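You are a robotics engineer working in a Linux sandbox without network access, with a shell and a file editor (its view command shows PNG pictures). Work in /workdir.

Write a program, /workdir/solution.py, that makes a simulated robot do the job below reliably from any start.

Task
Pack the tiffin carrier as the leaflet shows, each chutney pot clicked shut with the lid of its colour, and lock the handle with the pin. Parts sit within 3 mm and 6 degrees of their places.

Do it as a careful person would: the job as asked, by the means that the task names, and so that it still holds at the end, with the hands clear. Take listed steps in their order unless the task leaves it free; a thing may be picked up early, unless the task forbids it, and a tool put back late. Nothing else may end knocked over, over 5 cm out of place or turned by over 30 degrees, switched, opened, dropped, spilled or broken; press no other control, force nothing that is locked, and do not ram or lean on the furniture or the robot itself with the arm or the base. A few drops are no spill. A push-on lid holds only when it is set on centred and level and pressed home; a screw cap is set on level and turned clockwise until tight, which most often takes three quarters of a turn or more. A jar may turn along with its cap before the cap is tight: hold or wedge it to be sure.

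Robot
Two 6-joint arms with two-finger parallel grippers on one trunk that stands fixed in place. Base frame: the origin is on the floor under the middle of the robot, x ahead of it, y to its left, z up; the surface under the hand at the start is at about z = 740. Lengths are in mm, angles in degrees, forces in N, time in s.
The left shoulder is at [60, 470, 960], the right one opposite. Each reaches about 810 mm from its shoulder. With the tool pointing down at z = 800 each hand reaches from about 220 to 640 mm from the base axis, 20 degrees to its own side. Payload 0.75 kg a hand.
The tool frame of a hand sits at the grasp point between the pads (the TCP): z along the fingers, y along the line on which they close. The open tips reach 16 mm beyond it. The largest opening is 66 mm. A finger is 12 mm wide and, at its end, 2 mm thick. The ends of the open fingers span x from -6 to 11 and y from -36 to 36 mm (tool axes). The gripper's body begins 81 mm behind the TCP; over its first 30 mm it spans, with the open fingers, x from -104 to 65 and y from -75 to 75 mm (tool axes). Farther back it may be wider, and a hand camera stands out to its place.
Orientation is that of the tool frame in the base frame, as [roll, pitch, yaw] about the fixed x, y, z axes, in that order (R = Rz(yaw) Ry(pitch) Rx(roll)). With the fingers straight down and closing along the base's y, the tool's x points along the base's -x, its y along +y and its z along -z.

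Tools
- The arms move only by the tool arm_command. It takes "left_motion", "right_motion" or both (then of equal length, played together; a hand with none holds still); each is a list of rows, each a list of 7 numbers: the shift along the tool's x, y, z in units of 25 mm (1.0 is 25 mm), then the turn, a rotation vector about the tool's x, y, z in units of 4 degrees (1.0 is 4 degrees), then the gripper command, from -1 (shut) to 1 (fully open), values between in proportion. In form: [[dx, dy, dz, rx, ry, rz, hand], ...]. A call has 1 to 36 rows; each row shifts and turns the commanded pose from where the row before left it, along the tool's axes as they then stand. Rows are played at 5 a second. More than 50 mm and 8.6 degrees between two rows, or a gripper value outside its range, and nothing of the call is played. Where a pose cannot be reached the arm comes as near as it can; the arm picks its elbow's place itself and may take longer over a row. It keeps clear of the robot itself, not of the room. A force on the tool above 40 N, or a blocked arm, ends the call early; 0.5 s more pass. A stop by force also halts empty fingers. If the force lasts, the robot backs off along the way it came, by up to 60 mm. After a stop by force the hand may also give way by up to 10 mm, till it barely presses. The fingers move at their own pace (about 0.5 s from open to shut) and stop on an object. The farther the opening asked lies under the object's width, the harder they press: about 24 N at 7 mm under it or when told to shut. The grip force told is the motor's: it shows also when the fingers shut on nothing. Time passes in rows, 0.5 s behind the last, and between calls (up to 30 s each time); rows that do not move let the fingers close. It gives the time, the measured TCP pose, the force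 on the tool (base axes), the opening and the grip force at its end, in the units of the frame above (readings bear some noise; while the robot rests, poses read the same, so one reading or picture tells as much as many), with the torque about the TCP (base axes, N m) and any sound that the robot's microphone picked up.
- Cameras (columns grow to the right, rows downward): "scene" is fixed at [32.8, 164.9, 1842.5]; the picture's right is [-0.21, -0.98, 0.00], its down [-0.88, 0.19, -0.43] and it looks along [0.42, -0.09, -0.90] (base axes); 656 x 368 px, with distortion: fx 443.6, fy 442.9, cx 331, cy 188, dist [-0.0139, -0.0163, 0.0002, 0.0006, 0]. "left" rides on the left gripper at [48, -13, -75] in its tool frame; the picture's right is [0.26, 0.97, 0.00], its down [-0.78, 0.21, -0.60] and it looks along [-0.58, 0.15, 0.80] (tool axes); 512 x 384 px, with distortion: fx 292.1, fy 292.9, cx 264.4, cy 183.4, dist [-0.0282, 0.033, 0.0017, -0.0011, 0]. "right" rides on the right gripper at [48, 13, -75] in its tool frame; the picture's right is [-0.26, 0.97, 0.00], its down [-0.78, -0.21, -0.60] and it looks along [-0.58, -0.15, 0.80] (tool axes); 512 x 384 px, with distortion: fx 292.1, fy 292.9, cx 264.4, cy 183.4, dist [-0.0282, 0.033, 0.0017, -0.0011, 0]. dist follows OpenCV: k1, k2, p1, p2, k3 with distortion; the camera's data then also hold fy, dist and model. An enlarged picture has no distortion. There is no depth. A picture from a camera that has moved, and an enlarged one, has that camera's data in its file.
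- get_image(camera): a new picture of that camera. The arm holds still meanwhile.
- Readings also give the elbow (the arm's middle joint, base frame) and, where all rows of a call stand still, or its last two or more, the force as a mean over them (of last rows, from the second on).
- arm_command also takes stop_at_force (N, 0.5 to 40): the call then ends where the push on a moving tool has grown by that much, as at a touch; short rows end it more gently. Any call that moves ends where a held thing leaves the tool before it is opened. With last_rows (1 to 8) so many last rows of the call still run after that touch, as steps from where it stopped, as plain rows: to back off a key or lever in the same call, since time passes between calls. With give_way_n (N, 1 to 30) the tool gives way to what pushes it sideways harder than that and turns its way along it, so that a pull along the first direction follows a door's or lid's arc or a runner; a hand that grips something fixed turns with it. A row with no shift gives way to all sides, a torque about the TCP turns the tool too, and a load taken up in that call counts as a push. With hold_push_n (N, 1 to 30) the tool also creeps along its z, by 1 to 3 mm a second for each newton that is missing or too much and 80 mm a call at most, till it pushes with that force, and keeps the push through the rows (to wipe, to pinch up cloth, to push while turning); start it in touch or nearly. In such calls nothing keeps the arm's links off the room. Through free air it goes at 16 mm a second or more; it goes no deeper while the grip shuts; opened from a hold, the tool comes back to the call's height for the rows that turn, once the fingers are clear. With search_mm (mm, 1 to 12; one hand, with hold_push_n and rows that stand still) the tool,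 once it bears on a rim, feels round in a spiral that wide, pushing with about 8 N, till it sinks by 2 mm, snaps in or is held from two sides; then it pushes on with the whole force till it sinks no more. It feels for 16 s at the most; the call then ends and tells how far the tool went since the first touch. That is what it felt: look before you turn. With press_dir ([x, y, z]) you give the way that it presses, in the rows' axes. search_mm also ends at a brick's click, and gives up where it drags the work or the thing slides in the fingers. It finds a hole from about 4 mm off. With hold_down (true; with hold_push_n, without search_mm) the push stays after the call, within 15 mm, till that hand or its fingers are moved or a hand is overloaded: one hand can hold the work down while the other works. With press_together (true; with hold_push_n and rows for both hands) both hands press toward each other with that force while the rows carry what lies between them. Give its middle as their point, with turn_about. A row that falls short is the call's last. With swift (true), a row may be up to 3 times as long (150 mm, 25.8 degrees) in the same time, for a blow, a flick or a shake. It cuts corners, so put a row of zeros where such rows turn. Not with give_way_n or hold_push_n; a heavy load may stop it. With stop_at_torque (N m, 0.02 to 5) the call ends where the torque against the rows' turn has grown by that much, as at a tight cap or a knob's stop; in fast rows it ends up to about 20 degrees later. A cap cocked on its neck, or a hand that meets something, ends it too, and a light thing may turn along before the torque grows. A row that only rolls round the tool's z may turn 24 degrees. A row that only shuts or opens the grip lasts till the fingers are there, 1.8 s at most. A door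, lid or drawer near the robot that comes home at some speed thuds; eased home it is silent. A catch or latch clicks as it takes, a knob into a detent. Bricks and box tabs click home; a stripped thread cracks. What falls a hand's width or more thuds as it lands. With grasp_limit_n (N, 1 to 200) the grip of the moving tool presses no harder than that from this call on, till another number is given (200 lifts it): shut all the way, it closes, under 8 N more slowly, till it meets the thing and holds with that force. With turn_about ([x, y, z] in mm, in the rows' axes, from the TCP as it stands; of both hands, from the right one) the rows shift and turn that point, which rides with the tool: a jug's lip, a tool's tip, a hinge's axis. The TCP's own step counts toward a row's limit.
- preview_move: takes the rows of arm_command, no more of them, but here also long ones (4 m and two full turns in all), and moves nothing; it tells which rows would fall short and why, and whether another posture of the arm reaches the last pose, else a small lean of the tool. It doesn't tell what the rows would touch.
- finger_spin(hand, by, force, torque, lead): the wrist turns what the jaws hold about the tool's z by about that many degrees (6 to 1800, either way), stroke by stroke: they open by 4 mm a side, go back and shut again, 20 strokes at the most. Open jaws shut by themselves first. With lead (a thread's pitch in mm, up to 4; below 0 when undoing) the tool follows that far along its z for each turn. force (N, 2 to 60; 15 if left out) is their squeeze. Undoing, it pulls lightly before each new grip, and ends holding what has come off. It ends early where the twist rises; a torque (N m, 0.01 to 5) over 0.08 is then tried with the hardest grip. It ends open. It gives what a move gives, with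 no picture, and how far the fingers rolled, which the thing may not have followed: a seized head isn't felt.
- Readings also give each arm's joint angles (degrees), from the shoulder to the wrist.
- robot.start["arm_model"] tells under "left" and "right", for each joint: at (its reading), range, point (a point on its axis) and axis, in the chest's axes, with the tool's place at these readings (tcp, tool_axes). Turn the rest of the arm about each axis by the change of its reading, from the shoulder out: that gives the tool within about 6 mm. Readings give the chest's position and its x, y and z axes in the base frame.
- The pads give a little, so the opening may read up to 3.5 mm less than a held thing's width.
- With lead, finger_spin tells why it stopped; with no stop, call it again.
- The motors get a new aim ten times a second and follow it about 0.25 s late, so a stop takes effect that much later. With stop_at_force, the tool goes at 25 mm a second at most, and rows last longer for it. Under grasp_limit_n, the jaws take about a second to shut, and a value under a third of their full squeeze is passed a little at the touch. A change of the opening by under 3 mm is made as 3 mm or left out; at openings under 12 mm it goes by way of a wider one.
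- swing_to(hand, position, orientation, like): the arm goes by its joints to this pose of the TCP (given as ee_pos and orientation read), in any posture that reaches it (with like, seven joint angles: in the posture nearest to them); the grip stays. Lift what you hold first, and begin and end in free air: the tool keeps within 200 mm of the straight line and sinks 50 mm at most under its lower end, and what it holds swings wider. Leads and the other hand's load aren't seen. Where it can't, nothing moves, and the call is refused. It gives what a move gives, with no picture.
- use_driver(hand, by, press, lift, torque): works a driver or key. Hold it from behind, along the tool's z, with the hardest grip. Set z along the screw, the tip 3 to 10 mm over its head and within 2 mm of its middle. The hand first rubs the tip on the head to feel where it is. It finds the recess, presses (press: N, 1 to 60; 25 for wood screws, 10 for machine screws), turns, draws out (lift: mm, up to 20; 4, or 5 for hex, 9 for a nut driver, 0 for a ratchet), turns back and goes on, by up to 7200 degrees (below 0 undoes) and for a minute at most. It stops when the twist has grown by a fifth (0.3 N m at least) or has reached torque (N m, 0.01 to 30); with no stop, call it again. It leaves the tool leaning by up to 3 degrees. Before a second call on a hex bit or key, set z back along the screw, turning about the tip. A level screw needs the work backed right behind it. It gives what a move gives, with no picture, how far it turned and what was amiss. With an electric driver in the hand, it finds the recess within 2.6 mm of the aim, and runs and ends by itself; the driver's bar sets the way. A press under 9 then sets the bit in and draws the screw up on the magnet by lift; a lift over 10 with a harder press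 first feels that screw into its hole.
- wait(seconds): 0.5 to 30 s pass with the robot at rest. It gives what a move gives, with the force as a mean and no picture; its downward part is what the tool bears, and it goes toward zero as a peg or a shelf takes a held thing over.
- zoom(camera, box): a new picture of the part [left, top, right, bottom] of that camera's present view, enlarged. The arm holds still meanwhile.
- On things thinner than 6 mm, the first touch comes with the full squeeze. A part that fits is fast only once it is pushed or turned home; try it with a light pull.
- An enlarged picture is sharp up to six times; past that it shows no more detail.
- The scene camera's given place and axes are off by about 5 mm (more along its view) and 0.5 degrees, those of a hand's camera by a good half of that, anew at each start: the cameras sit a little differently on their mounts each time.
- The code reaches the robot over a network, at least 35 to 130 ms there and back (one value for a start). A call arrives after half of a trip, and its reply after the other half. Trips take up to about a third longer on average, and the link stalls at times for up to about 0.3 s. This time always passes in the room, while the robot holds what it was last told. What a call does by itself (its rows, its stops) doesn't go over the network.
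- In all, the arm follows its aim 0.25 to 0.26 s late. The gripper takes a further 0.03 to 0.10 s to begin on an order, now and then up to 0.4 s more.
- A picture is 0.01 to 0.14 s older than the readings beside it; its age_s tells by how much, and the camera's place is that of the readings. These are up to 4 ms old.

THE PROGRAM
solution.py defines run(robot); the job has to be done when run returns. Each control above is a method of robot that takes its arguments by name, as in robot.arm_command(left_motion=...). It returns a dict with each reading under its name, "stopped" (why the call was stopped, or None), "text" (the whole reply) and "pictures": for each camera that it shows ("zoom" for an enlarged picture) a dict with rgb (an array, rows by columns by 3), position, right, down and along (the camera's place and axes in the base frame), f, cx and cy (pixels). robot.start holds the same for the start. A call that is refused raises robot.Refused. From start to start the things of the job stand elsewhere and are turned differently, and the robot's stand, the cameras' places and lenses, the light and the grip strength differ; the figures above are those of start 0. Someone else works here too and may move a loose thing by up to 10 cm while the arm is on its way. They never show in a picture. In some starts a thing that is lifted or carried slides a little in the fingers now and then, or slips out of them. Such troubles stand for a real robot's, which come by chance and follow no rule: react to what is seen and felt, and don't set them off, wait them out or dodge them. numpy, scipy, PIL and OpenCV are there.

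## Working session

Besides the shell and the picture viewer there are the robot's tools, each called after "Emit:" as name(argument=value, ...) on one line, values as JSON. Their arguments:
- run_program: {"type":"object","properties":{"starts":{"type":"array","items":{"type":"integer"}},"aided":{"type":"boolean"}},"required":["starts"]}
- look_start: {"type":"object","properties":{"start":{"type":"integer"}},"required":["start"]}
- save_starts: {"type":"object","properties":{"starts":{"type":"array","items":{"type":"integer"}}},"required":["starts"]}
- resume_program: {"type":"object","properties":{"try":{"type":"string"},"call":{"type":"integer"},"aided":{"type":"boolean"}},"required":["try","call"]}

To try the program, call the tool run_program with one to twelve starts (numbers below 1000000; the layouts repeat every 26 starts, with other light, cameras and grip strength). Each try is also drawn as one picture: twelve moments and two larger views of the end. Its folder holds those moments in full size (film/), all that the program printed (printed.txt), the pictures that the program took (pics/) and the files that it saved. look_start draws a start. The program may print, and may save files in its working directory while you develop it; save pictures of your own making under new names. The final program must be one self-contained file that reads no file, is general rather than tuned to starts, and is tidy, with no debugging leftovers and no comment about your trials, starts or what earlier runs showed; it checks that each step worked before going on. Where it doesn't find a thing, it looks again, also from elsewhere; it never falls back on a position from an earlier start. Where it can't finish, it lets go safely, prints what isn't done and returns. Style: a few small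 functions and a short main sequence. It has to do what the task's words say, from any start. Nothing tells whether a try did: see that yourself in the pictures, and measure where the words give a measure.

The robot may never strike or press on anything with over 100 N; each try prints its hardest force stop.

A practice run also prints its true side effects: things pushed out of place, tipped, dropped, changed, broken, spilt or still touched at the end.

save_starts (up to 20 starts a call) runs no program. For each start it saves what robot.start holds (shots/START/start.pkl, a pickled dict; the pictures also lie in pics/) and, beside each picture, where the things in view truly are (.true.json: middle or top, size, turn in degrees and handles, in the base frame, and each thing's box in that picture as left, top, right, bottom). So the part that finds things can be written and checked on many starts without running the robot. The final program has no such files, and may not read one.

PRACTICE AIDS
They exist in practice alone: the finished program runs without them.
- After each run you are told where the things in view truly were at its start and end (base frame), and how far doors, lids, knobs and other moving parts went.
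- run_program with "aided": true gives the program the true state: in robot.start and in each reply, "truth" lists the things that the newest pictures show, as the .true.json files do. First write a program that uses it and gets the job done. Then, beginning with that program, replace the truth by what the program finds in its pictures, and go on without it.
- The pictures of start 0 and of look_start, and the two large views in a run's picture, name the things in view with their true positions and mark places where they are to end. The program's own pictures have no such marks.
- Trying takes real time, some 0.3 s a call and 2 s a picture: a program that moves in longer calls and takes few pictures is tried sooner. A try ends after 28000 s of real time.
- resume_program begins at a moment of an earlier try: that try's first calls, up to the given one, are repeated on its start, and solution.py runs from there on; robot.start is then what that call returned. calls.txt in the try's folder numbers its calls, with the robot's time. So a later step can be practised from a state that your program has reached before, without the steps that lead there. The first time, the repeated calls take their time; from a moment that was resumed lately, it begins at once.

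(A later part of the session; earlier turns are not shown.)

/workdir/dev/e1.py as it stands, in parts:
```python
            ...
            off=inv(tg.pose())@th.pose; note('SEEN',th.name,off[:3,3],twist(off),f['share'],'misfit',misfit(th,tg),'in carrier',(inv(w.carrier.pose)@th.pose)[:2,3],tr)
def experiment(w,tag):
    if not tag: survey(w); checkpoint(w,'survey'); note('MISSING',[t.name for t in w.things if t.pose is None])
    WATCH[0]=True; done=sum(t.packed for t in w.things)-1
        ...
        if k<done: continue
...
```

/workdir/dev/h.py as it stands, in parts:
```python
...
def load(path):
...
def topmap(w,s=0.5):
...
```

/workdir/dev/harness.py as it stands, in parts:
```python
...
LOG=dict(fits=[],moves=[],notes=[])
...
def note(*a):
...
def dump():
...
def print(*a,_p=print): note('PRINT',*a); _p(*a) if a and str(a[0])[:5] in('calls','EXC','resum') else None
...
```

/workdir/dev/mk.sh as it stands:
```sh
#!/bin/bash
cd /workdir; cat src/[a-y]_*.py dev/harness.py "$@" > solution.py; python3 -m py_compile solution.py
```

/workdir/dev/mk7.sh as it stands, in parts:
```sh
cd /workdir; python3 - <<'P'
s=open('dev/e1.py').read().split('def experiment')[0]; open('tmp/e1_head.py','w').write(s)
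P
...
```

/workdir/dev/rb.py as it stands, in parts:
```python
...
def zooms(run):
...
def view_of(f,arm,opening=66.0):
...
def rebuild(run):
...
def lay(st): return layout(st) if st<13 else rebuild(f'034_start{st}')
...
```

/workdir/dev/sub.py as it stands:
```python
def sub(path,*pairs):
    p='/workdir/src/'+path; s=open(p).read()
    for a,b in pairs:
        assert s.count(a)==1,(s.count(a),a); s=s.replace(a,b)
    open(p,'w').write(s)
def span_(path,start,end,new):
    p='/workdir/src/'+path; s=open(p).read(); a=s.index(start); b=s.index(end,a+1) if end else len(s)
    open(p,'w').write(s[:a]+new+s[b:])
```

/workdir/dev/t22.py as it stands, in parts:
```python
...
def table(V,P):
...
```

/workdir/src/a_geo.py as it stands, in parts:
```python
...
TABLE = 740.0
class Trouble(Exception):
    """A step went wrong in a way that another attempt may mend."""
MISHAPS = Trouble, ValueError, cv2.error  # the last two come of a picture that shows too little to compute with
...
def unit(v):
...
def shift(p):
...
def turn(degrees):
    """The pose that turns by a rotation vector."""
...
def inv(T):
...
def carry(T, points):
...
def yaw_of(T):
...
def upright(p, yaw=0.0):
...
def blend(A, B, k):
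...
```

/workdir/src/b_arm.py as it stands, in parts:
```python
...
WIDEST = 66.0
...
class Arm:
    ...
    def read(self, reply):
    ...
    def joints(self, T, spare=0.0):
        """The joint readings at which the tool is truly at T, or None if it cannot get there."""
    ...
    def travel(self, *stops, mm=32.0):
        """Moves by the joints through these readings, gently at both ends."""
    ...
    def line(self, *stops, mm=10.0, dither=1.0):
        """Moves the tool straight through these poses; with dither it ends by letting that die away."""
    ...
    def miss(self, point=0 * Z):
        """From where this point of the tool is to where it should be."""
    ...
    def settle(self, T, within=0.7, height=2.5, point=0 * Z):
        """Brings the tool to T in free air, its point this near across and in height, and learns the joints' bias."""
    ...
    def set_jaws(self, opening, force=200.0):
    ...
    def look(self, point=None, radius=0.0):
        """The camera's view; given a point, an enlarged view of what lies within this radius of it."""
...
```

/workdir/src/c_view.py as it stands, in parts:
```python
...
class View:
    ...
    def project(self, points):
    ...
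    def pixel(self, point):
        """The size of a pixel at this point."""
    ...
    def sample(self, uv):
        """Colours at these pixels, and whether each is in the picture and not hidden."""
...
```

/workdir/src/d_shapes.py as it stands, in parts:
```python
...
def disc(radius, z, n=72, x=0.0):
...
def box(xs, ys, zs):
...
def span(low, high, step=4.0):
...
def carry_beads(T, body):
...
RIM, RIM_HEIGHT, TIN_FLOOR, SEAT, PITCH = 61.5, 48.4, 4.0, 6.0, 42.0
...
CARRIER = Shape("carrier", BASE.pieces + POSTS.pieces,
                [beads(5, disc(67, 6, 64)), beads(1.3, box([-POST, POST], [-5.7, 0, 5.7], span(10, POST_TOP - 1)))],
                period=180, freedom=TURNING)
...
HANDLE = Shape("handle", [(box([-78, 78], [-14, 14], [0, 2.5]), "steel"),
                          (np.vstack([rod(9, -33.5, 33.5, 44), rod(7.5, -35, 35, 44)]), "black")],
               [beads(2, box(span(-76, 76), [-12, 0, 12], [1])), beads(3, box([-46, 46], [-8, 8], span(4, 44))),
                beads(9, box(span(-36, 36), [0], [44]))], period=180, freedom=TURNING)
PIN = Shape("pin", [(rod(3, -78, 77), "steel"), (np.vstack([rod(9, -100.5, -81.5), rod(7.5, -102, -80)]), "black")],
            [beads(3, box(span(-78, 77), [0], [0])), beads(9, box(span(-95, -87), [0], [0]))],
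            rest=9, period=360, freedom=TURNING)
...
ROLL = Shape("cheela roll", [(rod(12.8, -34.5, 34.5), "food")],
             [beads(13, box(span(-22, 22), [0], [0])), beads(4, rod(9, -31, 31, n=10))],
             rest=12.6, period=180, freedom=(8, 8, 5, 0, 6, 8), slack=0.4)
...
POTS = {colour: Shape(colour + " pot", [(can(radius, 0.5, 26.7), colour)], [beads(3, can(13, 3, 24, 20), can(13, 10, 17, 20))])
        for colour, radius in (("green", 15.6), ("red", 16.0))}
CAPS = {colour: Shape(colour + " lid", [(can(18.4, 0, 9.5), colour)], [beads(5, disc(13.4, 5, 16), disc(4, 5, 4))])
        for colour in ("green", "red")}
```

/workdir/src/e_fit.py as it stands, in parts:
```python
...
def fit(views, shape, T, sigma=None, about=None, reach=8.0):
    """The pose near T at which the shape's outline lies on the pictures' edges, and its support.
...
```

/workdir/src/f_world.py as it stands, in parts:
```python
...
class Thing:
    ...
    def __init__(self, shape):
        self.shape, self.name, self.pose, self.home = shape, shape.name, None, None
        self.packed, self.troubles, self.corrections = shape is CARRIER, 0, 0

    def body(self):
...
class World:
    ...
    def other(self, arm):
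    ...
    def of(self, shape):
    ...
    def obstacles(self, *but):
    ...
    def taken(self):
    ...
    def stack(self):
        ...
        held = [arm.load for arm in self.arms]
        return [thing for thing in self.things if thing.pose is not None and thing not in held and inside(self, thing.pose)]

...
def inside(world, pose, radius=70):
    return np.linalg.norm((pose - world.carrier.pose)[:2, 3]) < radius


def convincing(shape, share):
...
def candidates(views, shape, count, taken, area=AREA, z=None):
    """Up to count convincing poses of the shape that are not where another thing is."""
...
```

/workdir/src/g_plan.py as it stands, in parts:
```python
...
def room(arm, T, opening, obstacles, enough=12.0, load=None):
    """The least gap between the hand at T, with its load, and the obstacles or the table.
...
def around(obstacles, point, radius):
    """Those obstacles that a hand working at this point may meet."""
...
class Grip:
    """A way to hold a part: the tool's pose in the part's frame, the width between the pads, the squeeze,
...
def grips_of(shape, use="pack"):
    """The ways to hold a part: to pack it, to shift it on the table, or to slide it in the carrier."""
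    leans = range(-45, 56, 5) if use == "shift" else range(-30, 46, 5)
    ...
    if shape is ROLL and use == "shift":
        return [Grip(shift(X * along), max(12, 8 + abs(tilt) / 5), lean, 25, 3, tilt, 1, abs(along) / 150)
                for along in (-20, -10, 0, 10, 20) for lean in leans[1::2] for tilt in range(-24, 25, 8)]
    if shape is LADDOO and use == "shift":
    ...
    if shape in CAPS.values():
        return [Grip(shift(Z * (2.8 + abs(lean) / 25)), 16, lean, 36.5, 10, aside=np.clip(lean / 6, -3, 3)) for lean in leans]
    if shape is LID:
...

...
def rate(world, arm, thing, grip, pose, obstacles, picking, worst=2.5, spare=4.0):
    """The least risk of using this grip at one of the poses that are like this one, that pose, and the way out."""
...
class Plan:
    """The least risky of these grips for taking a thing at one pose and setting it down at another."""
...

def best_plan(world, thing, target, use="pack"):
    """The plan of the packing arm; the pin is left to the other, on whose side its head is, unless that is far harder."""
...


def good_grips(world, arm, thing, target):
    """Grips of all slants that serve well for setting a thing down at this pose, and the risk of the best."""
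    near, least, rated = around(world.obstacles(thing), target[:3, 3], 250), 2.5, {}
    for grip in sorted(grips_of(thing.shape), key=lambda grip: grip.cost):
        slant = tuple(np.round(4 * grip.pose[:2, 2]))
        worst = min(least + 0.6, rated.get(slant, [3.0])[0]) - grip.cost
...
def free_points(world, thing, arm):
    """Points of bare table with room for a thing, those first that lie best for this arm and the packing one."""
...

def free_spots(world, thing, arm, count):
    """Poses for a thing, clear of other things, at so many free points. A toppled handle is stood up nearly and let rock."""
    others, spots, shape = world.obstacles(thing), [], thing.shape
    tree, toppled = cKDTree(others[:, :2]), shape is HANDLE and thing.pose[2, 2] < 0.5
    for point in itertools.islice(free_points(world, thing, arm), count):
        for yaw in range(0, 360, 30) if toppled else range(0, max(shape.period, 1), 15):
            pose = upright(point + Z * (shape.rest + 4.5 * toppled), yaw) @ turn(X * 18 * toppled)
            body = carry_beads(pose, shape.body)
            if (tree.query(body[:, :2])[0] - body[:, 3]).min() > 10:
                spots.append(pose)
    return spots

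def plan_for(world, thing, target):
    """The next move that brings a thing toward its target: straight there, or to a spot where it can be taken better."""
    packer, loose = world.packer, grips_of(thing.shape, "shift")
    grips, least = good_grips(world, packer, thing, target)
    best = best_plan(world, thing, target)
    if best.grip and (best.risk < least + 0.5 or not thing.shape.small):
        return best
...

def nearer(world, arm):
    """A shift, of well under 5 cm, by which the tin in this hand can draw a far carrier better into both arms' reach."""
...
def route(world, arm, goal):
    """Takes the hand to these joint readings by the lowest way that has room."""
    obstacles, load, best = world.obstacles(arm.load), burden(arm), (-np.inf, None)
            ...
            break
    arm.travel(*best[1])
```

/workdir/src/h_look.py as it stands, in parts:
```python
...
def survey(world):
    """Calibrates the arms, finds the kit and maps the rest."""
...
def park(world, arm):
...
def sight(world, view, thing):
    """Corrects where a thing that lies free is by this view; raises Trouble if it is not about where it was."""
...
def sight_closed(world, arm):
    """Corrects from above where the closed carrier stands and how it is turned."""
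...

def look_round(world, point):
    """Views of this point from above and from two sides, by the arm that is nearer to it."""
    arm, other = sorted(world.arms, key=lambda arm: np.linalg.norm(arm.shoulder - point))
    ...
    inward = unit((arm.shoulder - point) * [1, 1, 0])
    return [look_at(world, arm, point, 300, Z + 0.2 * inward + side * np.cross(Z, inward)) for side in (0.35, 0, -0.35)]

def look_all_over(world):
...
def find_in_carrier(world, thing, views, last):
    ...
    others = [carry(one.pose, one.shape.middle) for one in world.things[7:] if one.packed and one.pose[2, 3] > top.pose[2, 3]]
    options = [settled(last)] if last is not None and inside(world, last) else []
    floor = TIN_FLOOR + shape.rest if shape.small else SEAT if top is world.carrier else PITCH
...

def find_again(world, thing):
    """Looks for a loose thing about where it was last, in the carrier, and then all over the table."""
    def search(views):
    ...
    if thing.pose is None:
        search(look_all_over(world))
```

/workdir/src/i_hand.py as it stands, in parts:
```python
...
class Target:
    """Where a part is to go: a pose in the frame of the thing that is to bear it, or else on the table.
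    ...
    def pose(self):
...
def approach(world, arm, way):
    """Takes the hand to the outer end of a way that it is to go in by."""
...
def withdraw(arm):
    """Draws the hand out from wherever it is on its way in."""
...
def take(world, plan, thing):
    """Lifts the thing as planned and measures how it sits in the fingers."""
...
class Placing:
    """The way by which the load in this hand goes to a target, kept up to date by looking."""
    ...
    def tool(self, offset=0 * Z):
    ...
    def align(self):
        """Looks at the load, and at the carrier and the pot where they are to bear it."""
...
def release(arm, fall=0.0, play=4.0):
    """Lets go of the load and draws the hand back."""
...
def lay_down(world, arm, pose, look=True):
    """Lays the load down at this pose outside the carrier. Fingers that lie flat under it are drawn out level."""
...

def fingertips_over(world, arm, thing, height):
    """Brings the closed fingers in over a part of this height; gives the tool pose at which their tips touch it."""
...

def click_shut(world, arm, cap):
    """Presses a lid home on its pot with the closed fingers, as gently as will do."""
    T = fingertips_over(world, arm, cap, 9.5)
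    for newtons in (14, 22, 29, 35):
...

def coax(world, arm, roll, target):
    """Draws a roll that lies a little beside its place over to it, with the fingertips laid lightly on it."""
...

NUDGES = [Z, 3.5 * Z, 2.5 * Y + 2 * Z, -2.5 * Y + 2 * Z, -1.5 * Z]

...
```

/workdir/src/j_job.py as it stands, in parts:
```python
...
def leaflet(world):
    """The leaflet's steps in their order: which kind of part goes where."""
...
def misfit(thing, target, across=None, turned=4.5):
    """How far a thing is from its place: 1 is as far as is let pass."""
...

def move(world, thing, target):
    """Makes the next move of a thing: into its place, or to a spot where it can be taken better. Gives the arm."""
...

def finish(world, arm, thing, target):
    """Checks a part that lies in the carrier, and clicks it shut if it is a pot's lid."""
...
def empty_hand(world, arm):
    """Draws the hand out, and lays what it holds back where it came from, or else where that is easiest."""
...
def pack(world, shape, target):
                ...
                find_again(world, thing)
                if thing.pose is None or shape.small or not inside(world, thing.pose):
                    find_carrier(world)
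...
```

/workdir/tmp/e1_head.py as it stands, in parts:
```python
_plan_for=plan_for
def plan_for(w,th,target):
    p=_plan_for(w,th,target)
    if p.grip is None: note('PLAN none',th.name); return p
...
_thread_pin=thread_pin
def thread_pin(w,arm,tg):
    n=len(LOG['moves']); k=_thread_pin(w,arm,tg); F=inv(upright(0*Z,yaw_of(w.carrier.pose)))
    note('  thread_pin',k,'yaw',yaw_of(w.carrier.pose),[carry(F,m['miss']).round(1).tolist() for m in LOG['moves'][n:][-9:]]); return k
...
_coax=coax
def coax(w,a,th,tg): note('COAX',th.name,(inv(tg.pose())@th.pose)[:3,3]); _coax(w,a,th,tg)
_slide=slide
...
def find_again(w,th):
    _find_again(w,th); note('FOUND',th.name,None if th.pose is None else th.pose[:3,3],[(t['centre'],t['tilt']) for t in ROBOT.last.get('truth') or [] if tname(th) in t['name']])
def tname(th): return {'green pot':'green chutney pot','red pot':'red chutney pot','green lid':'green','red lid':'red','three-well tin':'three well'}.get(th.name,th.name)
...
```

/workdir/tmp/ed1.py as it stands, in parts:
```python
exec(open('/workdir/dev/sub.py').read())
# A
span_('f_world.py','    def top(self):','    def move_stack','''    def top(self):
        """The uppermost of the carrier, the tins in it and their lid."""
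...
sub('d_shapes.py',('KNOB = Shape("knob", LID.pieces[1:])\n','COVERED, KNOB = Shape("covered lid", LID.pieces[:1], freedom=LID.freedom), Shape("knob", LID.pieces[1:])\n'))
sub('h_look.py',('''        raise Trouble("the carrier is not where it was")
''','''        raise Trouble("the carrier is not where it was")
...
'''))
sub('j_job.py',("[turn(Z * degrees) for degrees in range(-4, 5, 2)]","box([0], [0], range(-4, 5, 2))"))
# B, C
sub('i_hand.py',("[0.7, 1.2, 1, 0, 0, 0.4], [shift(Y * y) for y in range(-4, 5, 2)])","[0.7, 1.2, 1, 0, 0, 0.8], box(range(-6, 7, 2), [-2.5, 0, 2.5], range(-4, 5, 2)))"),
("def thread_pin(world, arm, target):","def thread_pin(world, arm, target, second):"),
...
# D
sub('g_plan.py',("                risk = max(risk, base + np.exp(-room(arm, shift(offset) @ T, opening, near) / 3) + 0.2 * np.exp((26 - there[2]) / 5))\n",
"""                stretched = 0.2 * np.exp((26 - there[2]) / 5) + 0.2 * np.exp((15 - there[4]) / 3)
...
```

View /workdir/tmp/a42.png

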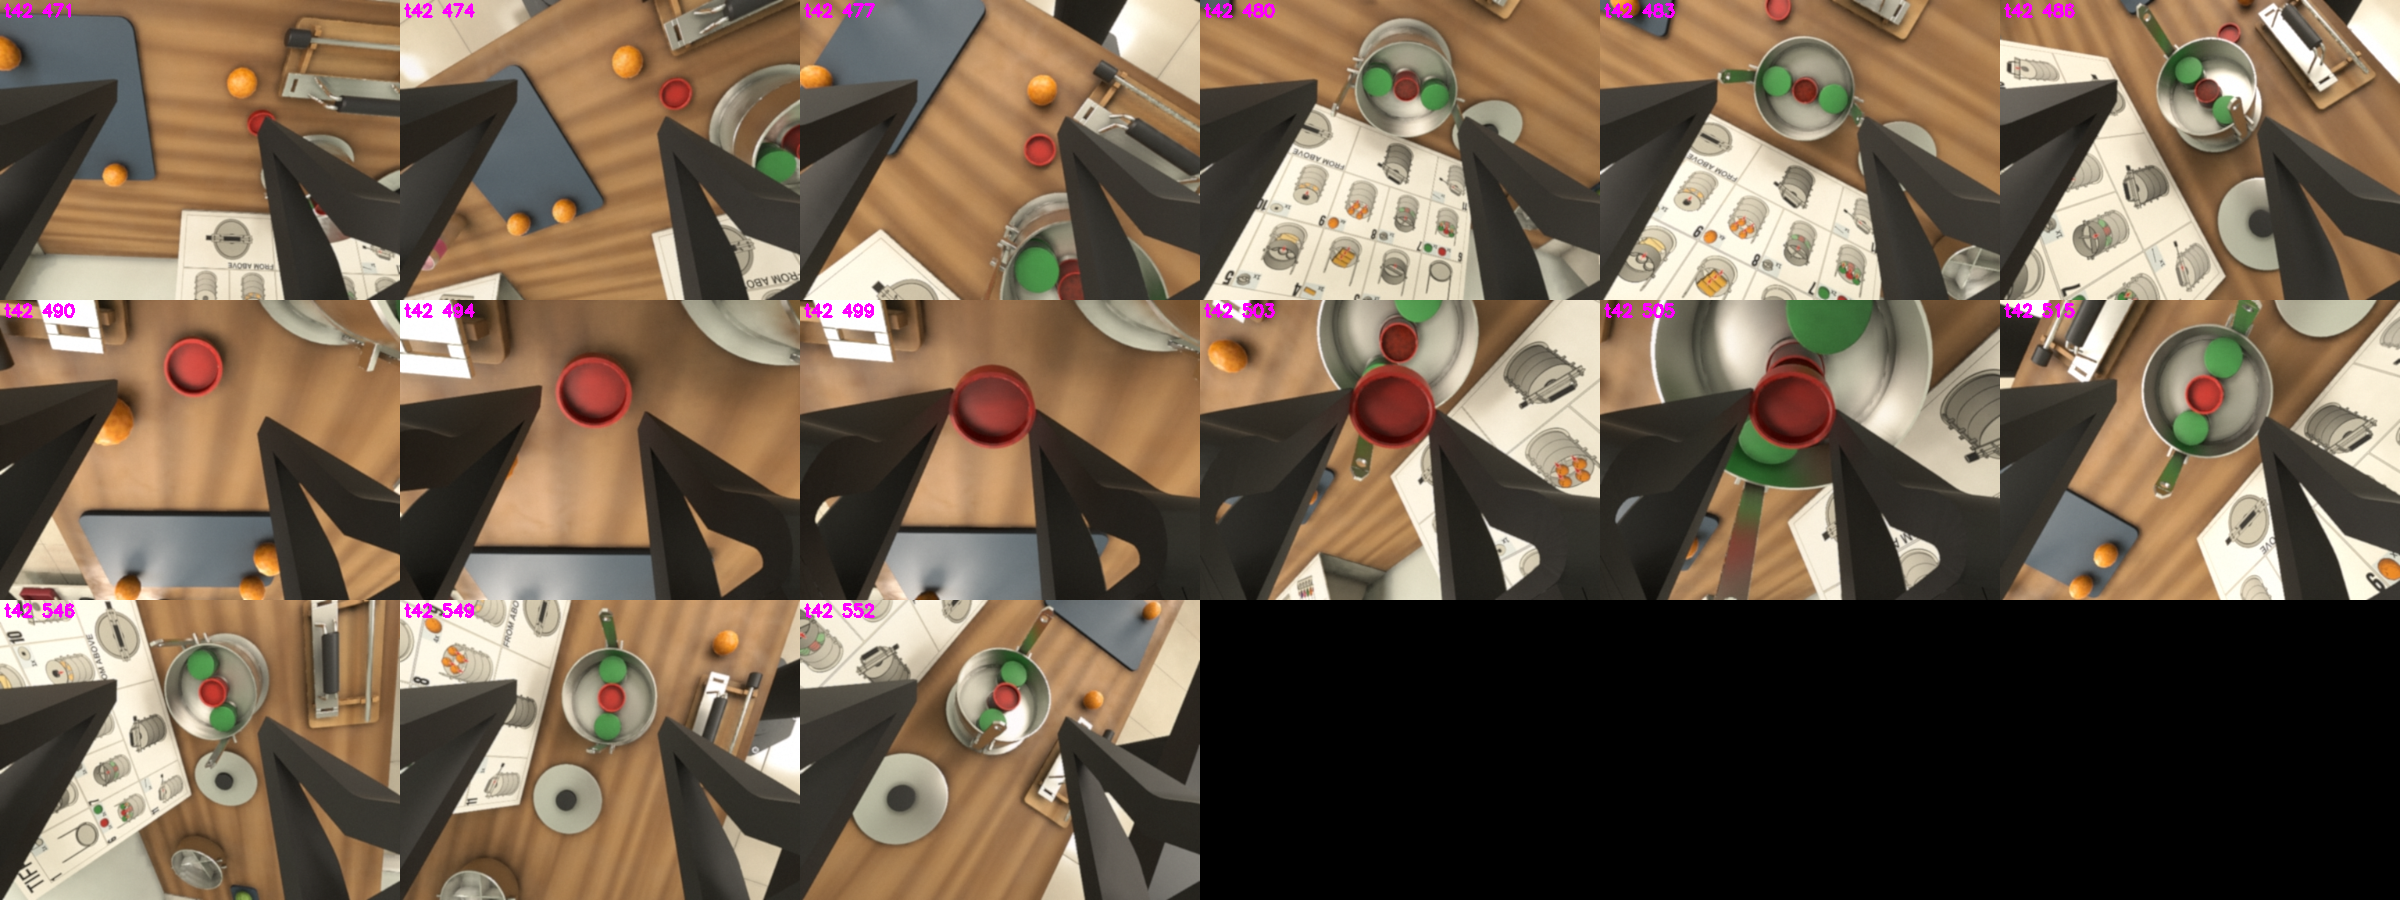

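```bash
cd /workdir; cat > tmp/ed2.py <<'E'
exec(open('/workdir/dev/sub.py').read())
sub('g_plan.py',
("""max(12, 8 + abs(tilt) / 5), lean, 25, 3, tilt, 1, abs(along) / 150)
                for along in (-20, -10, 0, 10, 20) for lean in leans[1::2] for tilt in range(-24, 25, 8)]""",
"""max(12, 8 + abs(tilt) / 6), lean, 25, 3, tilt, 1, abs(along) / 150 + (tilt / 45) ** 4)
                for along in (-20, -10, 0, 10, 20) for lean in leans[1::2] for tilt in range(-40, 41, 8)]"""),
("""        return [Grip(shift(Z * (2.8 + abs(lean) / 25)), 16, lean, 36.5, 10, aside=np.clip(lean / 6, -3, 3)) for lean in leans]""",
"""        return [Grip(shift([(lean - np.clip(lean, -30, 30)) / 5, 0, 2.8 + abs(lean) / 25]), 16, lean, 36.5, 10, aside=np.clip(lean / 6, -3, 3))
                for lean in ((50, 55) if use == "turn" else leans)]"""),
("    arm.travel(*best[1])\n","    arm.travel(*best[1], mm=10.0 if arm.load and arm.load.shape.small else 32.0)\n"),
('''by the lowest way that has room."""''','''by the lowest way that has room; slowly with a thing that could roll away."""'''))
E
python3 tmp/ed2.py; cat > dev/t124.py <<'E'
exec(open('/workdir/dev/rb.py').read().split('\nif __name__')[0])
def desc(p):
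    if not p.grip: return 'none'
    G=p.grip.pose; return f'{p.arm.name} risk {p.risk:.2f} l{np.degrees(np.arcsin(-G[2,0])):.0f} t{np.degrees(np.arcsin(G[2,1])):.0f} -> {p.target[:3,3].round()} q {p.arm.joints(p.source@p.grip.pose).round()}'
def stage(w,C,n):
    w.carrier.pose=C
    for k,(sh,tg) in zip(range(n),leaflet(w)):
        th=next(t for t in w.of(sh) if not t.packed); th.pose=tg.pose(); th.packed=True
    return next(itertools.islice(leaflet(w),n,None)) if False else None
if __name__=='__main__':
    w=rebuild('037_start23'); stage(w,w.carrier.pose,1); th=max(w.of(ROLL),key=lambda t:t.pose[0,3]); print(th.pose[:3,3],yaw_of(th.pose)); t=time.time()
    print(desc(plan_for(w,th,w.things[1].pose@shift([0,0,16.6]))),time.time()-t)
    w=rebuild('037_start48'); C=upright([533.5,211,740],85); stage(w,C,10); th=w.of(CAPS['red'])[0]; print(th.pose[:3,3]); goal=w.of(POTS['red'])[0].pose@shift(Z*20)
    print(desc(plan_for(w,th,goal)))
    Zs=zooms('037_start48'); V=[view_of(Zs[k],w.packer) for k in (591,594,597)]; T=candidates(V,th.shape,1,[])[0]; print(T[:3,3]); P0=th.pose; th.pose=T
    print(desc(plan_for(w,th,goal)))
    for P in (P0,T):
      for a in w.arms:
        print(a.name,[(round(np.degrees(np.arcsin(-g.pose[2,0]))),round(rate(w,a,th,g,P,around(w.obstacles(th),P[:3,3],250),True,50)[0],1)) for g in grips_of(th.shape,'shift')])
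    cv2.imwrite('/workdir/tmp/a.png',topmap(w,0.9)[:,:,::-1])
E
python3 dev/t124.py
```

```text
[ 707.66 -204.47  753.17] 97.63953240452543
right risk 1.44 l0 t-32 -> [452. -14. 753.] q [ 25.  67.  40. -17.  43. -70.] 5.496181011199951
[580.64 100.99 740.03]
left risk 1.68 l55 t0 -> [356. 352. 740.] q [ -50.   67.   54.   68.   59. -106.]
[597.35 107.2  739.69]
none
left [(-45, np.float64(1.6)), (-40, np.float64(5.6)), (-35, np.float64(6.9)), (-30, np.float64(33.7)), (-25, np.float64(31.8)), (-20, np.float64(13.0)), (-15, np.float64(13.1)), (-10, 50), (-5, 50), (0, 50), (5, 50), (10, 50), (15, np.float64(10.5)), (20, np.float64(5.6)), (25, 50), (30, np.float64(45.7)), (35, np.float64(16.3)), (40, np.float64(5.6)), (45, np.float64(3.8)), (50, np.float64(1.1)), (55, np.float64(1.0))]
right [(-45, 50), (-40, 50), (-35, 50), (-30, 50), (-25, 50), (-20, 50), (-15, 50), (-10, 50), (-5, 50), (0, 50), (5, 50), (10, 50), (15, 50), (20, 50), (25, 50), (30, 50), (35, 50), (40, 50), (45, 50), (50, 50), (55, 50)]
left [(-45, 50), (-40, 50), (-35, 50), (-30, 50), (-25, np.float64(23.2)), (-20, np.float64(10.4)), (-15, np.float64(2.5)), (-10, 50), (-5, 50), (0, 50), (5, 50), (10, 50), (15, 50), (20, np.float64(19.3)), (25, np.float64(44.2)), (30, 50), (35, 50), (40, 50), (45, 50), (50, np.float64(23.5)), (55, np.float64(8.3))]
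right [(-45, 50), (-40, 50), (-35, 50), (-30, 50), (-25, 50), (-20, 50), (-15, 50), (-10, 50), (-5, 50), (0, 50), (5, 50), (10, 50), (15, 50), (20, 50), (25, 50), (30, 50), (35, 50), (40, 50), (45, 50), (50, 50), (55, 50)]
```

View /workdir/tmp/a.png

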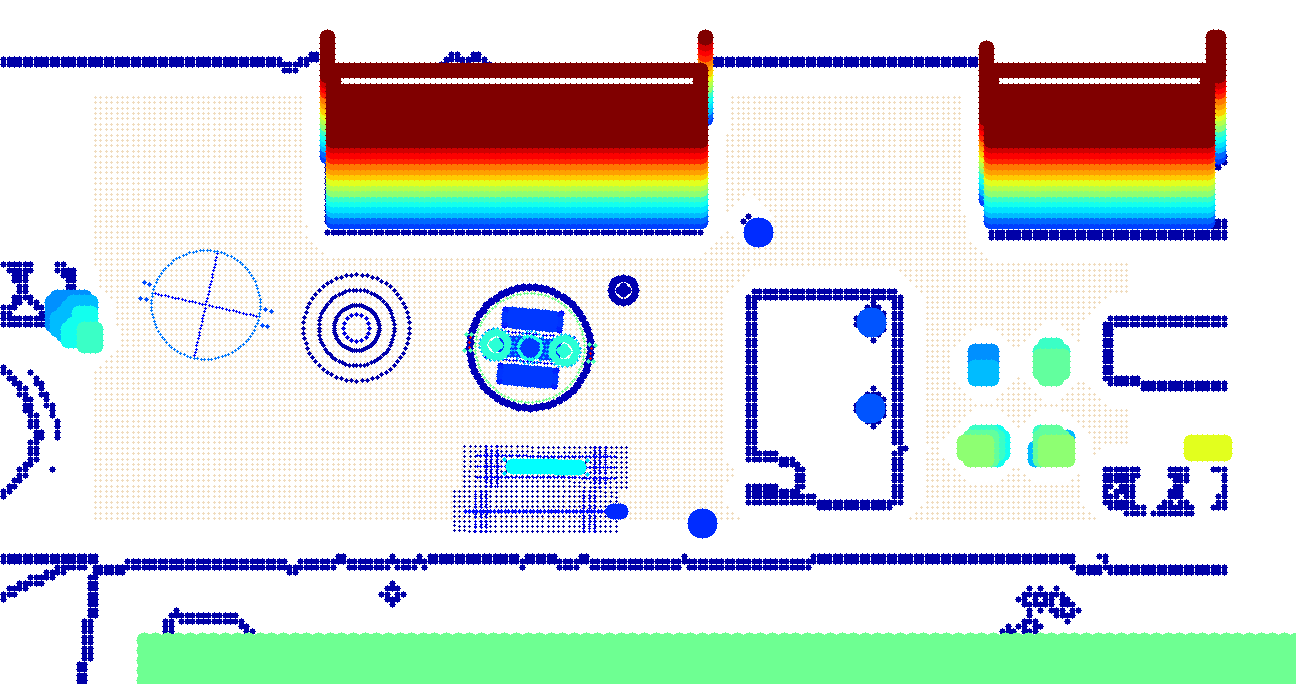

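```bash
cd /workdir; sed -i "s|^def lay(st): .*|def lay(st): return layout(st) if st<13 else rebuild(f'034_start{st}' if st<23 else f'037_start{st}')|" dev/rb.py; cat > dev/t125.py <<'E'
exec(open('/workdir/dev/t124.py').read().split('\nif __name__')[0])
def pick(w,th):
    near=around(w.obstacles(th),th.pose[:3,3],250); best=(9,'')
    for a in w.arms:
        for g in sorted(grips_of(th.shape,'shift'),key=lambda g:g.cost):
            if g.cost>best[0]-0.03 or best[0]<0.3: break
            r,P,_=rate(w,a,th,g,th.pose,near,True,best[0]-g.cost)
            if P is not None: best=(r+g.cost,f'{a.name[0]} l{np.degrees(np.arcsin(-g.pose[2,0])):.0f} t{np.degrees(np.arcsin(g.pose[2,1])):.0f}')
    return best
for st in range(int(sys.argv[1]),26,2):
    w=lay(st); S=[t for t in w.things[7:] if t.pose is not None]; r0=[pick(w,t) for t in S]
    a=w.packer; th=w.things[1]; p=best_plan(w,th,w.carrier.pose@shift(6*Z)); a.q=a.joints(p.target@p.grip.pose); a.load=th; th.pose=p.target; d=nearer(w,a); a.load=None
    w.carrier.pose=shift(d)@w.carrier.pose; stage(w,w.carrier.pose,1); w.things[2].pose=w.things[1].pose@shift(42*Z)
    print(st,d[:2].round(),[(t.name,t.pose[:2,3].round().tolist(),f'{r[0]:.1f} {r[1]}',f'{q[0]:.1f} {q[1]}') for t,r in zip(S,r0) for q in [pick(w,t)] if max(q[0],r[0])>0.6],flush=True)
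E
(python3 dev/t125.py 0 > tmp/o0.txt 2>&1 & python3 dev/t125.py 1 > tmp/o1.txt 2>&1; wait); cat tmp/o0.txt tmp/o1.txt | sort -n
```

```text
0 [-20.  20.] []
1 [-3. -3.] [('green lid', [545.0, 64.0], '0.5 l l-30 t0', '0.6 l l40 t0')]
2 [-3. -3.] []
3 [-3. -3.] []
4 [-36.  20.] []
5 [-3. -3.] []
6 [-3. -3.] []
7 [-3. -3.] []
8 [-14. -14.] []
9 [-3. -3.] []
10 [-25. -31.] [('cheela roll', [600.0, 51.0], '0.7 l l-9 t-24', '0.7 l l0 t32')]
11 [-3. -3.] [('green lid', [596.0, 23.0], '0.9 r l50 t0', '0.9 r l50 t0')]
12 [-3. -3.] [('green lid', [596.0, 19.0], '1.0 r l45 t0', '1.0 r l45 t0')]
13 [-3. -3.] [('green lid', [607.0, -23.0], '4.1 r l40 t0', '4.1 r l40 t0')]
14 [-8.  8.] []
15 [-20. -36.] [('cheela roll', [580.0, 56.0], '0.3 l l10 t16', '1.3 l l0 t-32'), ('cheela roll', [614.0, -34.0], '1.0 r l-40 t8', '1.0 r l-40 t8')]
16 [-20. -25.] []
17 [-3. -3.] []
18 [-3. -3.] []
19 [-3. -3.] []
20 [-3. -3.] []
21 [-3. -3.] []
22 [-25. -31.] [('laddoo', [662.0, -43.0], '1.5 r l54 t-10', '1.5 r l54 t-10'), ('red lid', [581.0, 101.0], '0.3 l l-30 t0', '3.4 l l15 t0')]
23 [-3. -3.] [('cheela roll', [708.0, -204.0], '1.1 r l0 t32', '1.1 r l0 t32'), ('red lid', [555.0, 35.0], '0.9 r l45 t0', '0.9 r l45 t0')]
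24 [ -3. -14.] []
25 [-3. -3.] []
```

```bash
cd /workdir; cat > tmp/ed3.py <<'E'
exec(open('/workdir/dev/sub.py').read())
sub('f_world.py',
("        self.packed, self.troubles, self.corrections = shape is CARRIER, 0, 0\n","        self.packed, self.upturned, self.troubles, self.corrections = shape is CARRIER, False, 0, 0\n"),
("if thing.pose is not None and thing not in held and inside(self, thing.pose)]","if thing not in held and inside(self, thing.pose)]"),
("    return np.linalg.norm((pose - world.carrier.pose)[:2, 3]) < radius\n","    return pose is not None and np.linalg.norm((pose - world.carrier.pose)[:2, 3]) < radius\n"))
sub('g_plan.py',
("to pack it, to shift it on the table, or to slide it in the carrier.","to pack it, to shift it on the table, to slide it in the carrier, or to turn it over."),
("def good_grips(world, arm, thing, target):","def good_grips(world, arm, thing, target, use):"),
("    for grip in sorted(grips_of(thing.shape), key=lambda grip: grip.cost):\n        slant","    for grip in sorted(grips_of(thing.shape, use), key=lambda grip: grip.cost):\n        slant"),
("def plan_for(world, thing, target):","def plan_for(world, thing, target, use):"),
("    grips, least = good_grips(world, packer, thing, target)\n    best = best_plan(world, thing, target)\n","    grips, least = good_grips(world, packer, thing, target, use)\n    best = best_plan(world, thing, target, use)\n"),
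('def best_plan(world, thing, target, use="pack"):','def best_plan(world, thing, target, use):'),
('''    others, spots, shape = world.obstacles(thing), [], thing.shape
    tree, toppled = cKDTree(others[:, :2]), shape is HANDLE and thing.pose[2, 2] < 0.5
''','''    gap, spots, shape = elbow_room(world, thing), [], thing.shape
    toppled = shape is HANDLE and thing.pose[2, 2] < 0.5
'''),
('''            body = carry_beads(pose, shape.body)
            if (tree.query(body[:, :2])[0] - body[:, 3]).min() > 10:
''','''            if gap(pose) > 10:
'''),
('''def free_spots(''','''def elbow_room(world, thing):
    """A function that tells how far a thing at some pose is from all others, seen from above."""
    tree, body = cKDTree(world.obstacles(thing)[:, :2]), thing.shape.body
    return lambda pose: (tree.query(carry(pose, body[:, :3])[:, :2])[0] - body[:, 3]).min()


def free_spots('''),
('''def plan_for(''','''def on_edge(world, cap):
    """The best pose for standing an upturned lid on its edge, leaning toward its hollow side."""
    poses = [upright(point + Z * 16, yaw) @ turn(Y * 100)
             for point in itertools.islice(free_points(world, cap, world.packer), 0, 36, 3) for yaw in range(0, 360, 30)]
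    return min(poses, key=lambda pose: good_grips(world, world.packer, cap, pose, "turn")[1])


def plan_for('''),
('''def nearer(''','''def plan_touch(world, arm, thing, pull):
    """The least risk of laying the closed fingers' tips on a thing and drawing it along, and the tool's way out from it."""
    top, best = shift(Z * thing.shape.corners[:, 2].max()) @ upright(thing.pose[:3, 3], yaw_of(thing.pose)), (2.5, None)
    near = around(world.obstacles(thing), top[:3, 3], 250)
    near = np.vstack([near - np.r_[k * pull, 0] for k in (span(0, 1, 0.7) if np.linalg.norm(pull) > 15 else [0])])
    for lean, tilt in itertools.product(range(-40, 51, 10), range(-40, 41, 10)):
        grip = Grip(np.eye(4), 16, lean, 0, 0, tilt)
        tips = carry(grip.pose, box([-4, 8], [0], [16]))
        grip.pose = shift(-tips[tips[:, 2] < tips[:, 2].min() + 0.1].mean(0)) @ grip.pose
        risk, pose, offsets = rate(world, arm, thing, grip, top, near, False, best[0] - 3 * grip.cost)
        if pose is not None and arm.joints(shift(pull) @ pose @ grip.pose) is not None:
            best = risk + 3 * grip.cost, [shift(offset) @ pose @ grip.pose for offset in offsets]
    return best


def plan_drag(world, thing):
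    """The arm and the pull by which fingertips can best draw a thing toward where it can be taken."""
    gap, loose, options = elbow_room(world, thing), grips_of(thing.shape, "shift"), []
    for pull in disc(40, 0, 12):
        pose = shift(pull) @ thing.pose
        if min(gap(pose), gap(blend(pose, thing.pose, 0.5))) > min(gap(thing.pose), 10) - 1:
            then = min(Plan(world, arm, thing, pose, pose, loose).risk for arm in world.arms)
            options += [(then + plan_touch(world, arm, thing, pull)[0], arm, pull) for arm in world.arms]
    return min(options, key=lambda option: option[0])[1:]


def nearer('''))
sub('h_look.py',
("def look_round(world, point):","def look_round(world, point, radius=np.inf):"),
('''Views of this point from above and from two sides,''','''Views of what lies round this point, from above and from two sides,'''),
("side * np.cross(Z, inward)) for side in","side * np.cross(Z, inward), radius) for side in"),
("options = [settled(last)] if last is not None and inside(world, last) else []","options = [settled(last)] if inside(world, last) else []"),
('''def find_again(''','''def upturned(views, cap):
    """Whether a pot's lid shows its hollow side, which is dark just inside the rim."""
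    contrasts = []
    for view in views:
        T, share = fit([view], cap.shape, cap.pose, [3, 3, 3, 1, 1, 0], reach=5.0)
        (rim, clear), (within, _) = (view.sample(view.project(carry(T, disc(radius, 9.5)))) for radius in (17.2, 14.8))
        contrasts += list(np.log((rim.max(1) + 4) / (within.max(1) + 4))[clear]) * int(convincing(cap.shape, share))
    return np.median(contrasts or 0) > 0.06


def find_again('''),
('''        search(look_all_over(world))
''','''        search(look_all_over(world))
    if thing.pose is not None and thing.shape in CAPS.values():
        thing.upturned = upturned(look_round(world, carry(thing.pose, thing.shape.middle), 45), thing)
'''))
span_('i_hand.py','def fingertips_over','def click_shut','''def tip_over(world, arm, pose):
    """Stands an upturned lid on its edge at this pose, and draws it on so that it tips over in the fingers."""
    placing, hollow = Placing(world, arm, Target(pose)), unit(pose[:3, 2] * [1, 1, 0])
    placing.align()
    arm.settle(placing.tool(12 * Z - 14 * hollow), 2.0, 1.0)
    arm.line(placing.tool(-14 * hollow), mm=2.0)
    arm.line(placing.tool(-2 * Z - 7 * hollow), placing.tool(-5 * Z), mm=1.0)
    release(arm, play=12.0)


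def fingertips_over(world, arm, thing, pull=0 * Z):
    """Brings the closed fingers in over a part; gives the tool pose at which their tips touch it."""
    if (way := plan_touch(world, arm, thing, pull)[1]) is None:
        raise Trouble(f"the fingers do not reach the {thing.name}")
    arm.set_jaws(0, 10)
    approach(world, arm, way)
    arm.line(*way[-2:0:-1])
    return way[0]


''')
sub('i_hand.py',("fingertips_over(world, arm, cap, 9.5)","fingertips_over(world, arm, cap)"))
span_('i_hand.py','def coax','NUDGES =','''def coax(world, arm, thing, pull):
    """Draws a roll or a pot's lid along, with the fingertips laid lightly on it."""
    T, down = fingertips_over(world, arm, thing, pull), Z * (2.7 if thing.shape is ROLL else 6)
    arm.settle(shift(Z * 7) @ T, 1.0, 1.0)
    arm.line(shift(-down) @ T, mm=2.0)
    arm.line(shift(pull - down) @ T, mm=0.7)
    arm.line(shift(pull + Z * 8) @ T, mm=2.0)
    withdraw(arm)


''')
span_('j_job.py','def move(','def finish(','''def drag(world, thing):
    """Draws a roll or a pot's lid that no grip reaches some way over the table, and finds it again."""
    if thing.shape not in (ROLL, *CAPS.values()) or inside(world, thing.pose):
        raise Trouble(f"no grip reaches the {thing.name}")
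    arm, pull = plan_drag(world, thing)
    park(world, world.other(arm))
    coax(world, arm, thing, pull)
    thing.pose = shift(pull) @ thing.pose
    find_again(world, thing)


def bring(world, plan, thing, target):
    """Carries a thing as planned: into its place if a target is given, else to a spot on the table."""
    arm = plan.arm
    take(world, plan, thing)
    if target:
        (insert_pin if thing.shape is PIN else put)(world, arm, target)
        thing.pose = target.pose()
    elif plan.target[2, 2] < 0:
        tip_over(world, arm, plan.target)
        find_again(world, thing)
    else:
        lay_down(world, arm, plan.target)
        thing.pose = upright([*thing.pose[:2, 3], TABLE + thing.shape.rest], yaw_of(thing.pose))
        arm.set_jaws(WIDEST)
        sight(world, arm.look(), thing)


def move(world, thing, target):
    """Makes the next move of a thing: into its place, or to where it can be taken better. Gives the arm to look with."""
    thing.corrections += inside(world, thing.pose)
    shape, goal = thing.shape, target.pose()
    slight = misfit(thing, target, 9, 3 if shape is PIN else 10) < 1 and shape not in (*POTS.values(), *CAPS.values())
    aside = (thing.pose - goal)[:3, 3] * [1, 1, 0]
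    if slight and shape is ROLL:
        coax(world, world.packer, thing, -aside - 1.5 * unit(aside))
        return world.packer
    if slight:
        thing.pose = shift(aside) @ goal
        plan = best_plan(world, thing, goal, "slide")
    else:
        plan = plan_for(world, thing, on_edge(world, thing), "turn") if thing.upturned else plan_for(world, thing, goal, "pack")
    if plan.grip is None:
        drag(world, thing)
        return plan.arm
    park(world, world.other(plan.arm))
    if shape is PIN:
        sight_closed(world, plan.arm)
    (slide if slight else bring)(world, plan, thing, target if plan.target is goal else None)
    return plan.arm


''')
sub('j_job.py',("if thing.pose is None or shape.small or not inside(world, thing.pose):","if shape.small or not inside(world, thing.pose):"))
E
python3 tmp/ed3.py; cat > dev/t126.py <<'E'
exec(open('/workdir/dev/t124.py').read().split('\nif __name__')[0])
def meas(v,sh,T):
    T,share=fit([v],sh,T,[3,3,3,1,1,0],reach=5.0)
    (rim,clear),(within,_)=(v.sample(v.project(carry(T,disc(r,9.5)))) for r in (17.2,14.8))
    c=np.log((rim.max(1)+4)/(within.max(1)+4))[clear]; return f'{np.median(c):.2f}/{np.mean(c):.2f}(s{share:.1f} px{v.pixel(T[:3,3]):.1f})'
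if sys.argv[1]=='a':
  for run,ks in (('037_start42',[(474,740),(477,740),(490,740),(494,740),(515,819),(546,819),(549,819),(638,819),(643,819)]),('037_start48',[(521,740),(537,740),(591,740),(594,740),(597,740),(609,740)])):
    w=rebuild(run); Zs=zooms(run)
    for k,z in ks:
        v=view_of(Zs[k],w.packer); out=[]
        for sh,zz in ((CAPS['red'],z),(CAPS['green'],812)):
            for T in candidates([v],sh,1,[],((330,0),(650,300)),z=zz): out.append(sh.name+' '+meas(v,sh,T))
        print(run[-2:],k,out)
else:
    w=rebuild('037_start48'); C=upright([533.5,211,740],85); stage(w,C,10); th=w.of(CAPS['red'])[0]
    for p in ([580.6,101,740],[597.4,107.2,740],[605,125,740]):
        th.pose=shift(p); t=time.time(); a,pull=plan_drag(w,th); r,way=plan_touch(w,a,th,pull); P=shift(pull)@th.pose
        print(p,a.name,pull,round(r,2),way and way[0][:3,2],'then',desc(Plan(w,w.packer,th,P,P,grips_of(th.shape,'shift'))),round(time.time()-t))
    th.pose=shift([400,60,740]); t=time.time(); E=on_edge(w,th); print(E[:3,3],E[:3,2],good_grips(w,w.packer,th,E,'turn')[1],round(time.time()-t))
    for p in ([400,60,740],[533,211,819],[500,-30,740]):
        th.pose=shift(p); pl=plan_for(w,th,E,'turn'); print(p,desc(pl),pl.target is E,round(time.time()-t))
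E
(python3 dev/t126.py a > tmp/o0.txt 2>&1 & python3 dev/t126.py b > tmp/o1.txt 2>&1; wait); cat tmp/o0.txt tmp/o1.txt
```

```text
42 474 ['red lid 0.20/0.17(s1.0 px1.0)']
42 477 ['red lid 0.15/0.22(s0.8 px1.0)', 'green lid -0.06/-0.10(s0.8 px0.7)']
42 490 ['red lid 0.45/0.47(s0.9 px0.5)']
42 494 ['red lid 0.51/0.56(s1.0 px0.4)']
42 515 ['red lid 0.27/0.27(s1.0 px0.8)', 'green lid -0.10/-0.09(s0.9 px0.8)']
42 546 ['red lid 0.18/0.12(s0.8 px1.0)', 'green lid -0.06/-0.05(s1.0 px1.1)']
42 549 ['red lid 0.13/0.16(s0.9 px1.1)', 'green lid -0.07/-0.08(s1.0 px1.1)']
42 638 ['red lid 0.33/0.40(s1.0 px0.7)', 'green lid -0.07/-0.09(s1.0 px0.6)']
42 643 ['red lid 0.55/0.58(s0.8 px0.4)', 'green lid -0.03/-0.03(s1.0 px0.4)']
48 521 ['red lid -0.06/-0.05(s1.0 px1.0)', 'green lid -0.06/-0.09(s0.9 px0.8)']
48 537 ['red lid -0.07/-0.06(s1.0 px1.0)']
48 591 ['red lid -0.07/-0.06(s1.0 px1.0)']
48 594 ['red lid -0.06/-0.06(s1.0 px1.0)', 'green lid -0.07/-0.10(s1.0 px0.8)']
48 597 ['red lid -0.05/-0.06(s0.9 px1.1)', 'green lid -0.03/-0.04(s1.0 px0.7)']
48 609 ['red lid -0.07/-0.06(s1.0 px1.0)']
[580.6, 101, 740] left [-34.64 -20.     0.  ] 0.46 [ 0.51  0.1  -0.85] then left risk 0.37 l-25 t0 -> [546.  81. 740.] q [-47.  64.  45.  28.  64. 104.] 14
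[597.4, 107.2, 740] left [-34.64 -20.     0.  ] 0.65 [ 0.56  0.14 -0.81] then left risk 0.49 l-35 t0 -> [563.  87. 740.] q [-48.  64.  48.  40.  61.  95.] 11
[605, 125, 740] left [20.   34.64  0.  ] 2.5 None then left risk 2.39 l15 t0 -> [625. 160. 740.] q [-29.  67.  36.   2.  63.   2.] 7
[356. 466. 756.] [ 0.98  0.   -0.17] 0.5976333997066496 2
[400, 60, 740] left risk 0.87 l55 t0 -> [356. 466. 756.] q [ -69.   67.   53.   54.   88. -124.] True 2
[533, 211, 819] left risk 1.16 l55 t0 -> [356. 466. 756.] q [ -44.   34.  104.   90.   43. -124.] True 3
[500, -30, 740] left risk 0.77 l55 t0 -> [356. 466. 756.] q [ -61.   63.   61.   76.   42. -103.] True 4
```

```bash
cd /workdir; python3 - <<'E'
exec(open('/workdir/dev/sub.py').read())
sub('g_plan.py',("upright(thing.pose[:3, 3], yaw_of(thing.pose)), (2.5, None)\n","upright(thing.pose[:3, 3], yaw_of(thing.pose)), (np.inf, None)\n"),
("top, near, False, best[0] - 3 * grip.cost)","top, near, False, min(best[0], 2.5) - 3 * grip.cost)"))
s=open('dev/e1.py').read()
s=s.replace("def plan_for(w,th,target):\n    p=_plan_for(w,th,target)","def plan_for(w,th,target,use):\n    p=_plan_for(w,th,target,use)")
s=s.replace("def coax(w,a,th,tg): note('COAX',th.name,(inv(tg.pose())@th.pose)[:3,3]); _coax(w,a,th,tg)","def coax(w,a,th,pull): note('COAX',th.name,a.name,th.pose[:3,3],pull); _coax(w,a,th,pull)")
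s=s.replace("def thread_pin(w,arm,tg):\n    n=len(LOG['moves']); k=_thread_pin(w,arm,tg)","def thread_pin(w,arm,tg,s):\n    n=len(LOG['moves']); k=_thread_pin(w,arm,tg,s)")
s=s.replace("note('FOUND',th.name,None","note('FOUND',th.name,'upturned',th.upturned,None")
open('dev/e1.py','w').write(s)
open('dev/e8.py','w').write('''
_tip_over=tip_over
def tip_over(w,arm,pose):
    _line=arm.line; _set=arm.set_jaws
    def sj(*x):
        del arm.set_jaws; arm.look(); note('  tipped: opening',arm.opening,'miss',arm.miss()); _set(*x)
    arm.set_jaws=sj; _tip_over(w,arm,pose)
def attempt(w,th,f):
    try: f()
    except MISHAPS as why:
        note('WHY',why)
        for a in w.arms: empty_hand(w,a)
        find_again(w,th)
def experiment(w,tag):
    survey(w); WATCH[0]=True
    shape,tg=next(leaflet(w)); pack(w,shape,tg)
    far=max(w.of(ROLL),key=lambda t:t.pose[0,3]); goal=Target(shift([0,0,TIN_FLOOR+ROLL.rest]),w.things[1],w.carrier)
    red,green=w.of(CAPS['red'])[0],w.of(CAPS['green'])[0]
    if far.pose[0,3]>690: attempt(w,far,lambda:move(w,far,goal))
    attempt(w,red,lambda:drag(w,red))
    roll=max(w.of(ROLL),key=lambda t:t.pose[0,3]); attempt(w,roll,lambda:drag(w,roll))
    for k in range(4):
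        note('FLIP',k,'was upturned',red.upturned); red.upturned=True
        attempt(w,red,lambda:move(w,red,goal)); dump()
    for a in w.arms: park(w,a)
    note('DONE',ROBOT.last.get('time_s'))
''')
open('tmp/e1_head.py','w').write(s.split('def experiment')[0])
E
dev/mk.sh tmp/e1_head.py dev/e8.py; tail -30 dev/harness.py
```

```text
Arm.look=look
_fit=fit
def fit(views,shape,T,sigma=None,about=None,reach=8.0):
    out=_fit(views,shape,T,sigma,about,reach)
    if WATCH[0] and len(views)<=3 and sigma is not None:
        LOG['fits'].append(dict(n=ROBOT.n+BASE_CALL,views=[packview(w) for w in views],name=shape.name,pieces=shape.pieces,slack=shape.slack,T0=T,T=out[0],share=out[1],sigma=sigma,about=about))
        A=T if about is None else about; d=inv(A)@out[0]@inv(T)@A
        note(f'  fit#{len(LOG["fits"])-1}',shape.name,'hand' if about is not None else '',out[1],(out[0]-T)[:3,3] if about is None else d[:3,3],twist(d))
    return out
_follow=Arm.follow
def follow(self,path,dither=0.0,**o):
    try: _follow(self,path,dither,**o)
    finally: LOG['moves'].append(dict(n=ROBOT.n+BASE_CALL,side=self.side,wish=self.wish,q=self.q,cmd=self.command,bias=self.bias,rows=len(path),dither=float(np.max(dither)),miss=self.miss(),load=self.load.name if self.load else None,force=self.reply[self.name+'_contact_force'],torque=self.reply[self.name+'_wrist_torque']))
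Arm.follow=follow
_jaws=Arm.set_jaws
def set_jaws(self,opening,force=200.0):
    m=self.miss(); _jaws(self,opening,force); note('  jaws',float(opening),'->',float(self.opening),'F',float(self.reply[self.name+'_finger_force']),'miss',m,self.miss())
Arm.set_jaws=set_jaws
def truth_of(name):
    return [t for t in (ROBOT.last.get('truth') or []) if name.replace('-',' ').split()[0] in t['name']]
def dump():
    pickle.dump(LOG,open('log.pkl','wb')); open('notes.txt','w').write('\n'.join(LOG['notes'])+'\n')
def print(*a,_p=print): note('PRINT',*a); _p(*a) if a and str(a[0])[:5] in('calls','EXC','resum') else None
def run(robot):
    global ROBOT
    ROBOT=Count(robot); w=World(ROBOT); t=time.time()
    try: experiment(w,resumed(w))
    except Exception as e:
        import traceback; print('EXC',e if isinstance(e,Trouble) else traceback.format_exc()[-500:])
    finally: dump(); print(f'calls {ROBOT.n} real {time.time()-t:.0f} cpu {time.process_time():.0f}')
```

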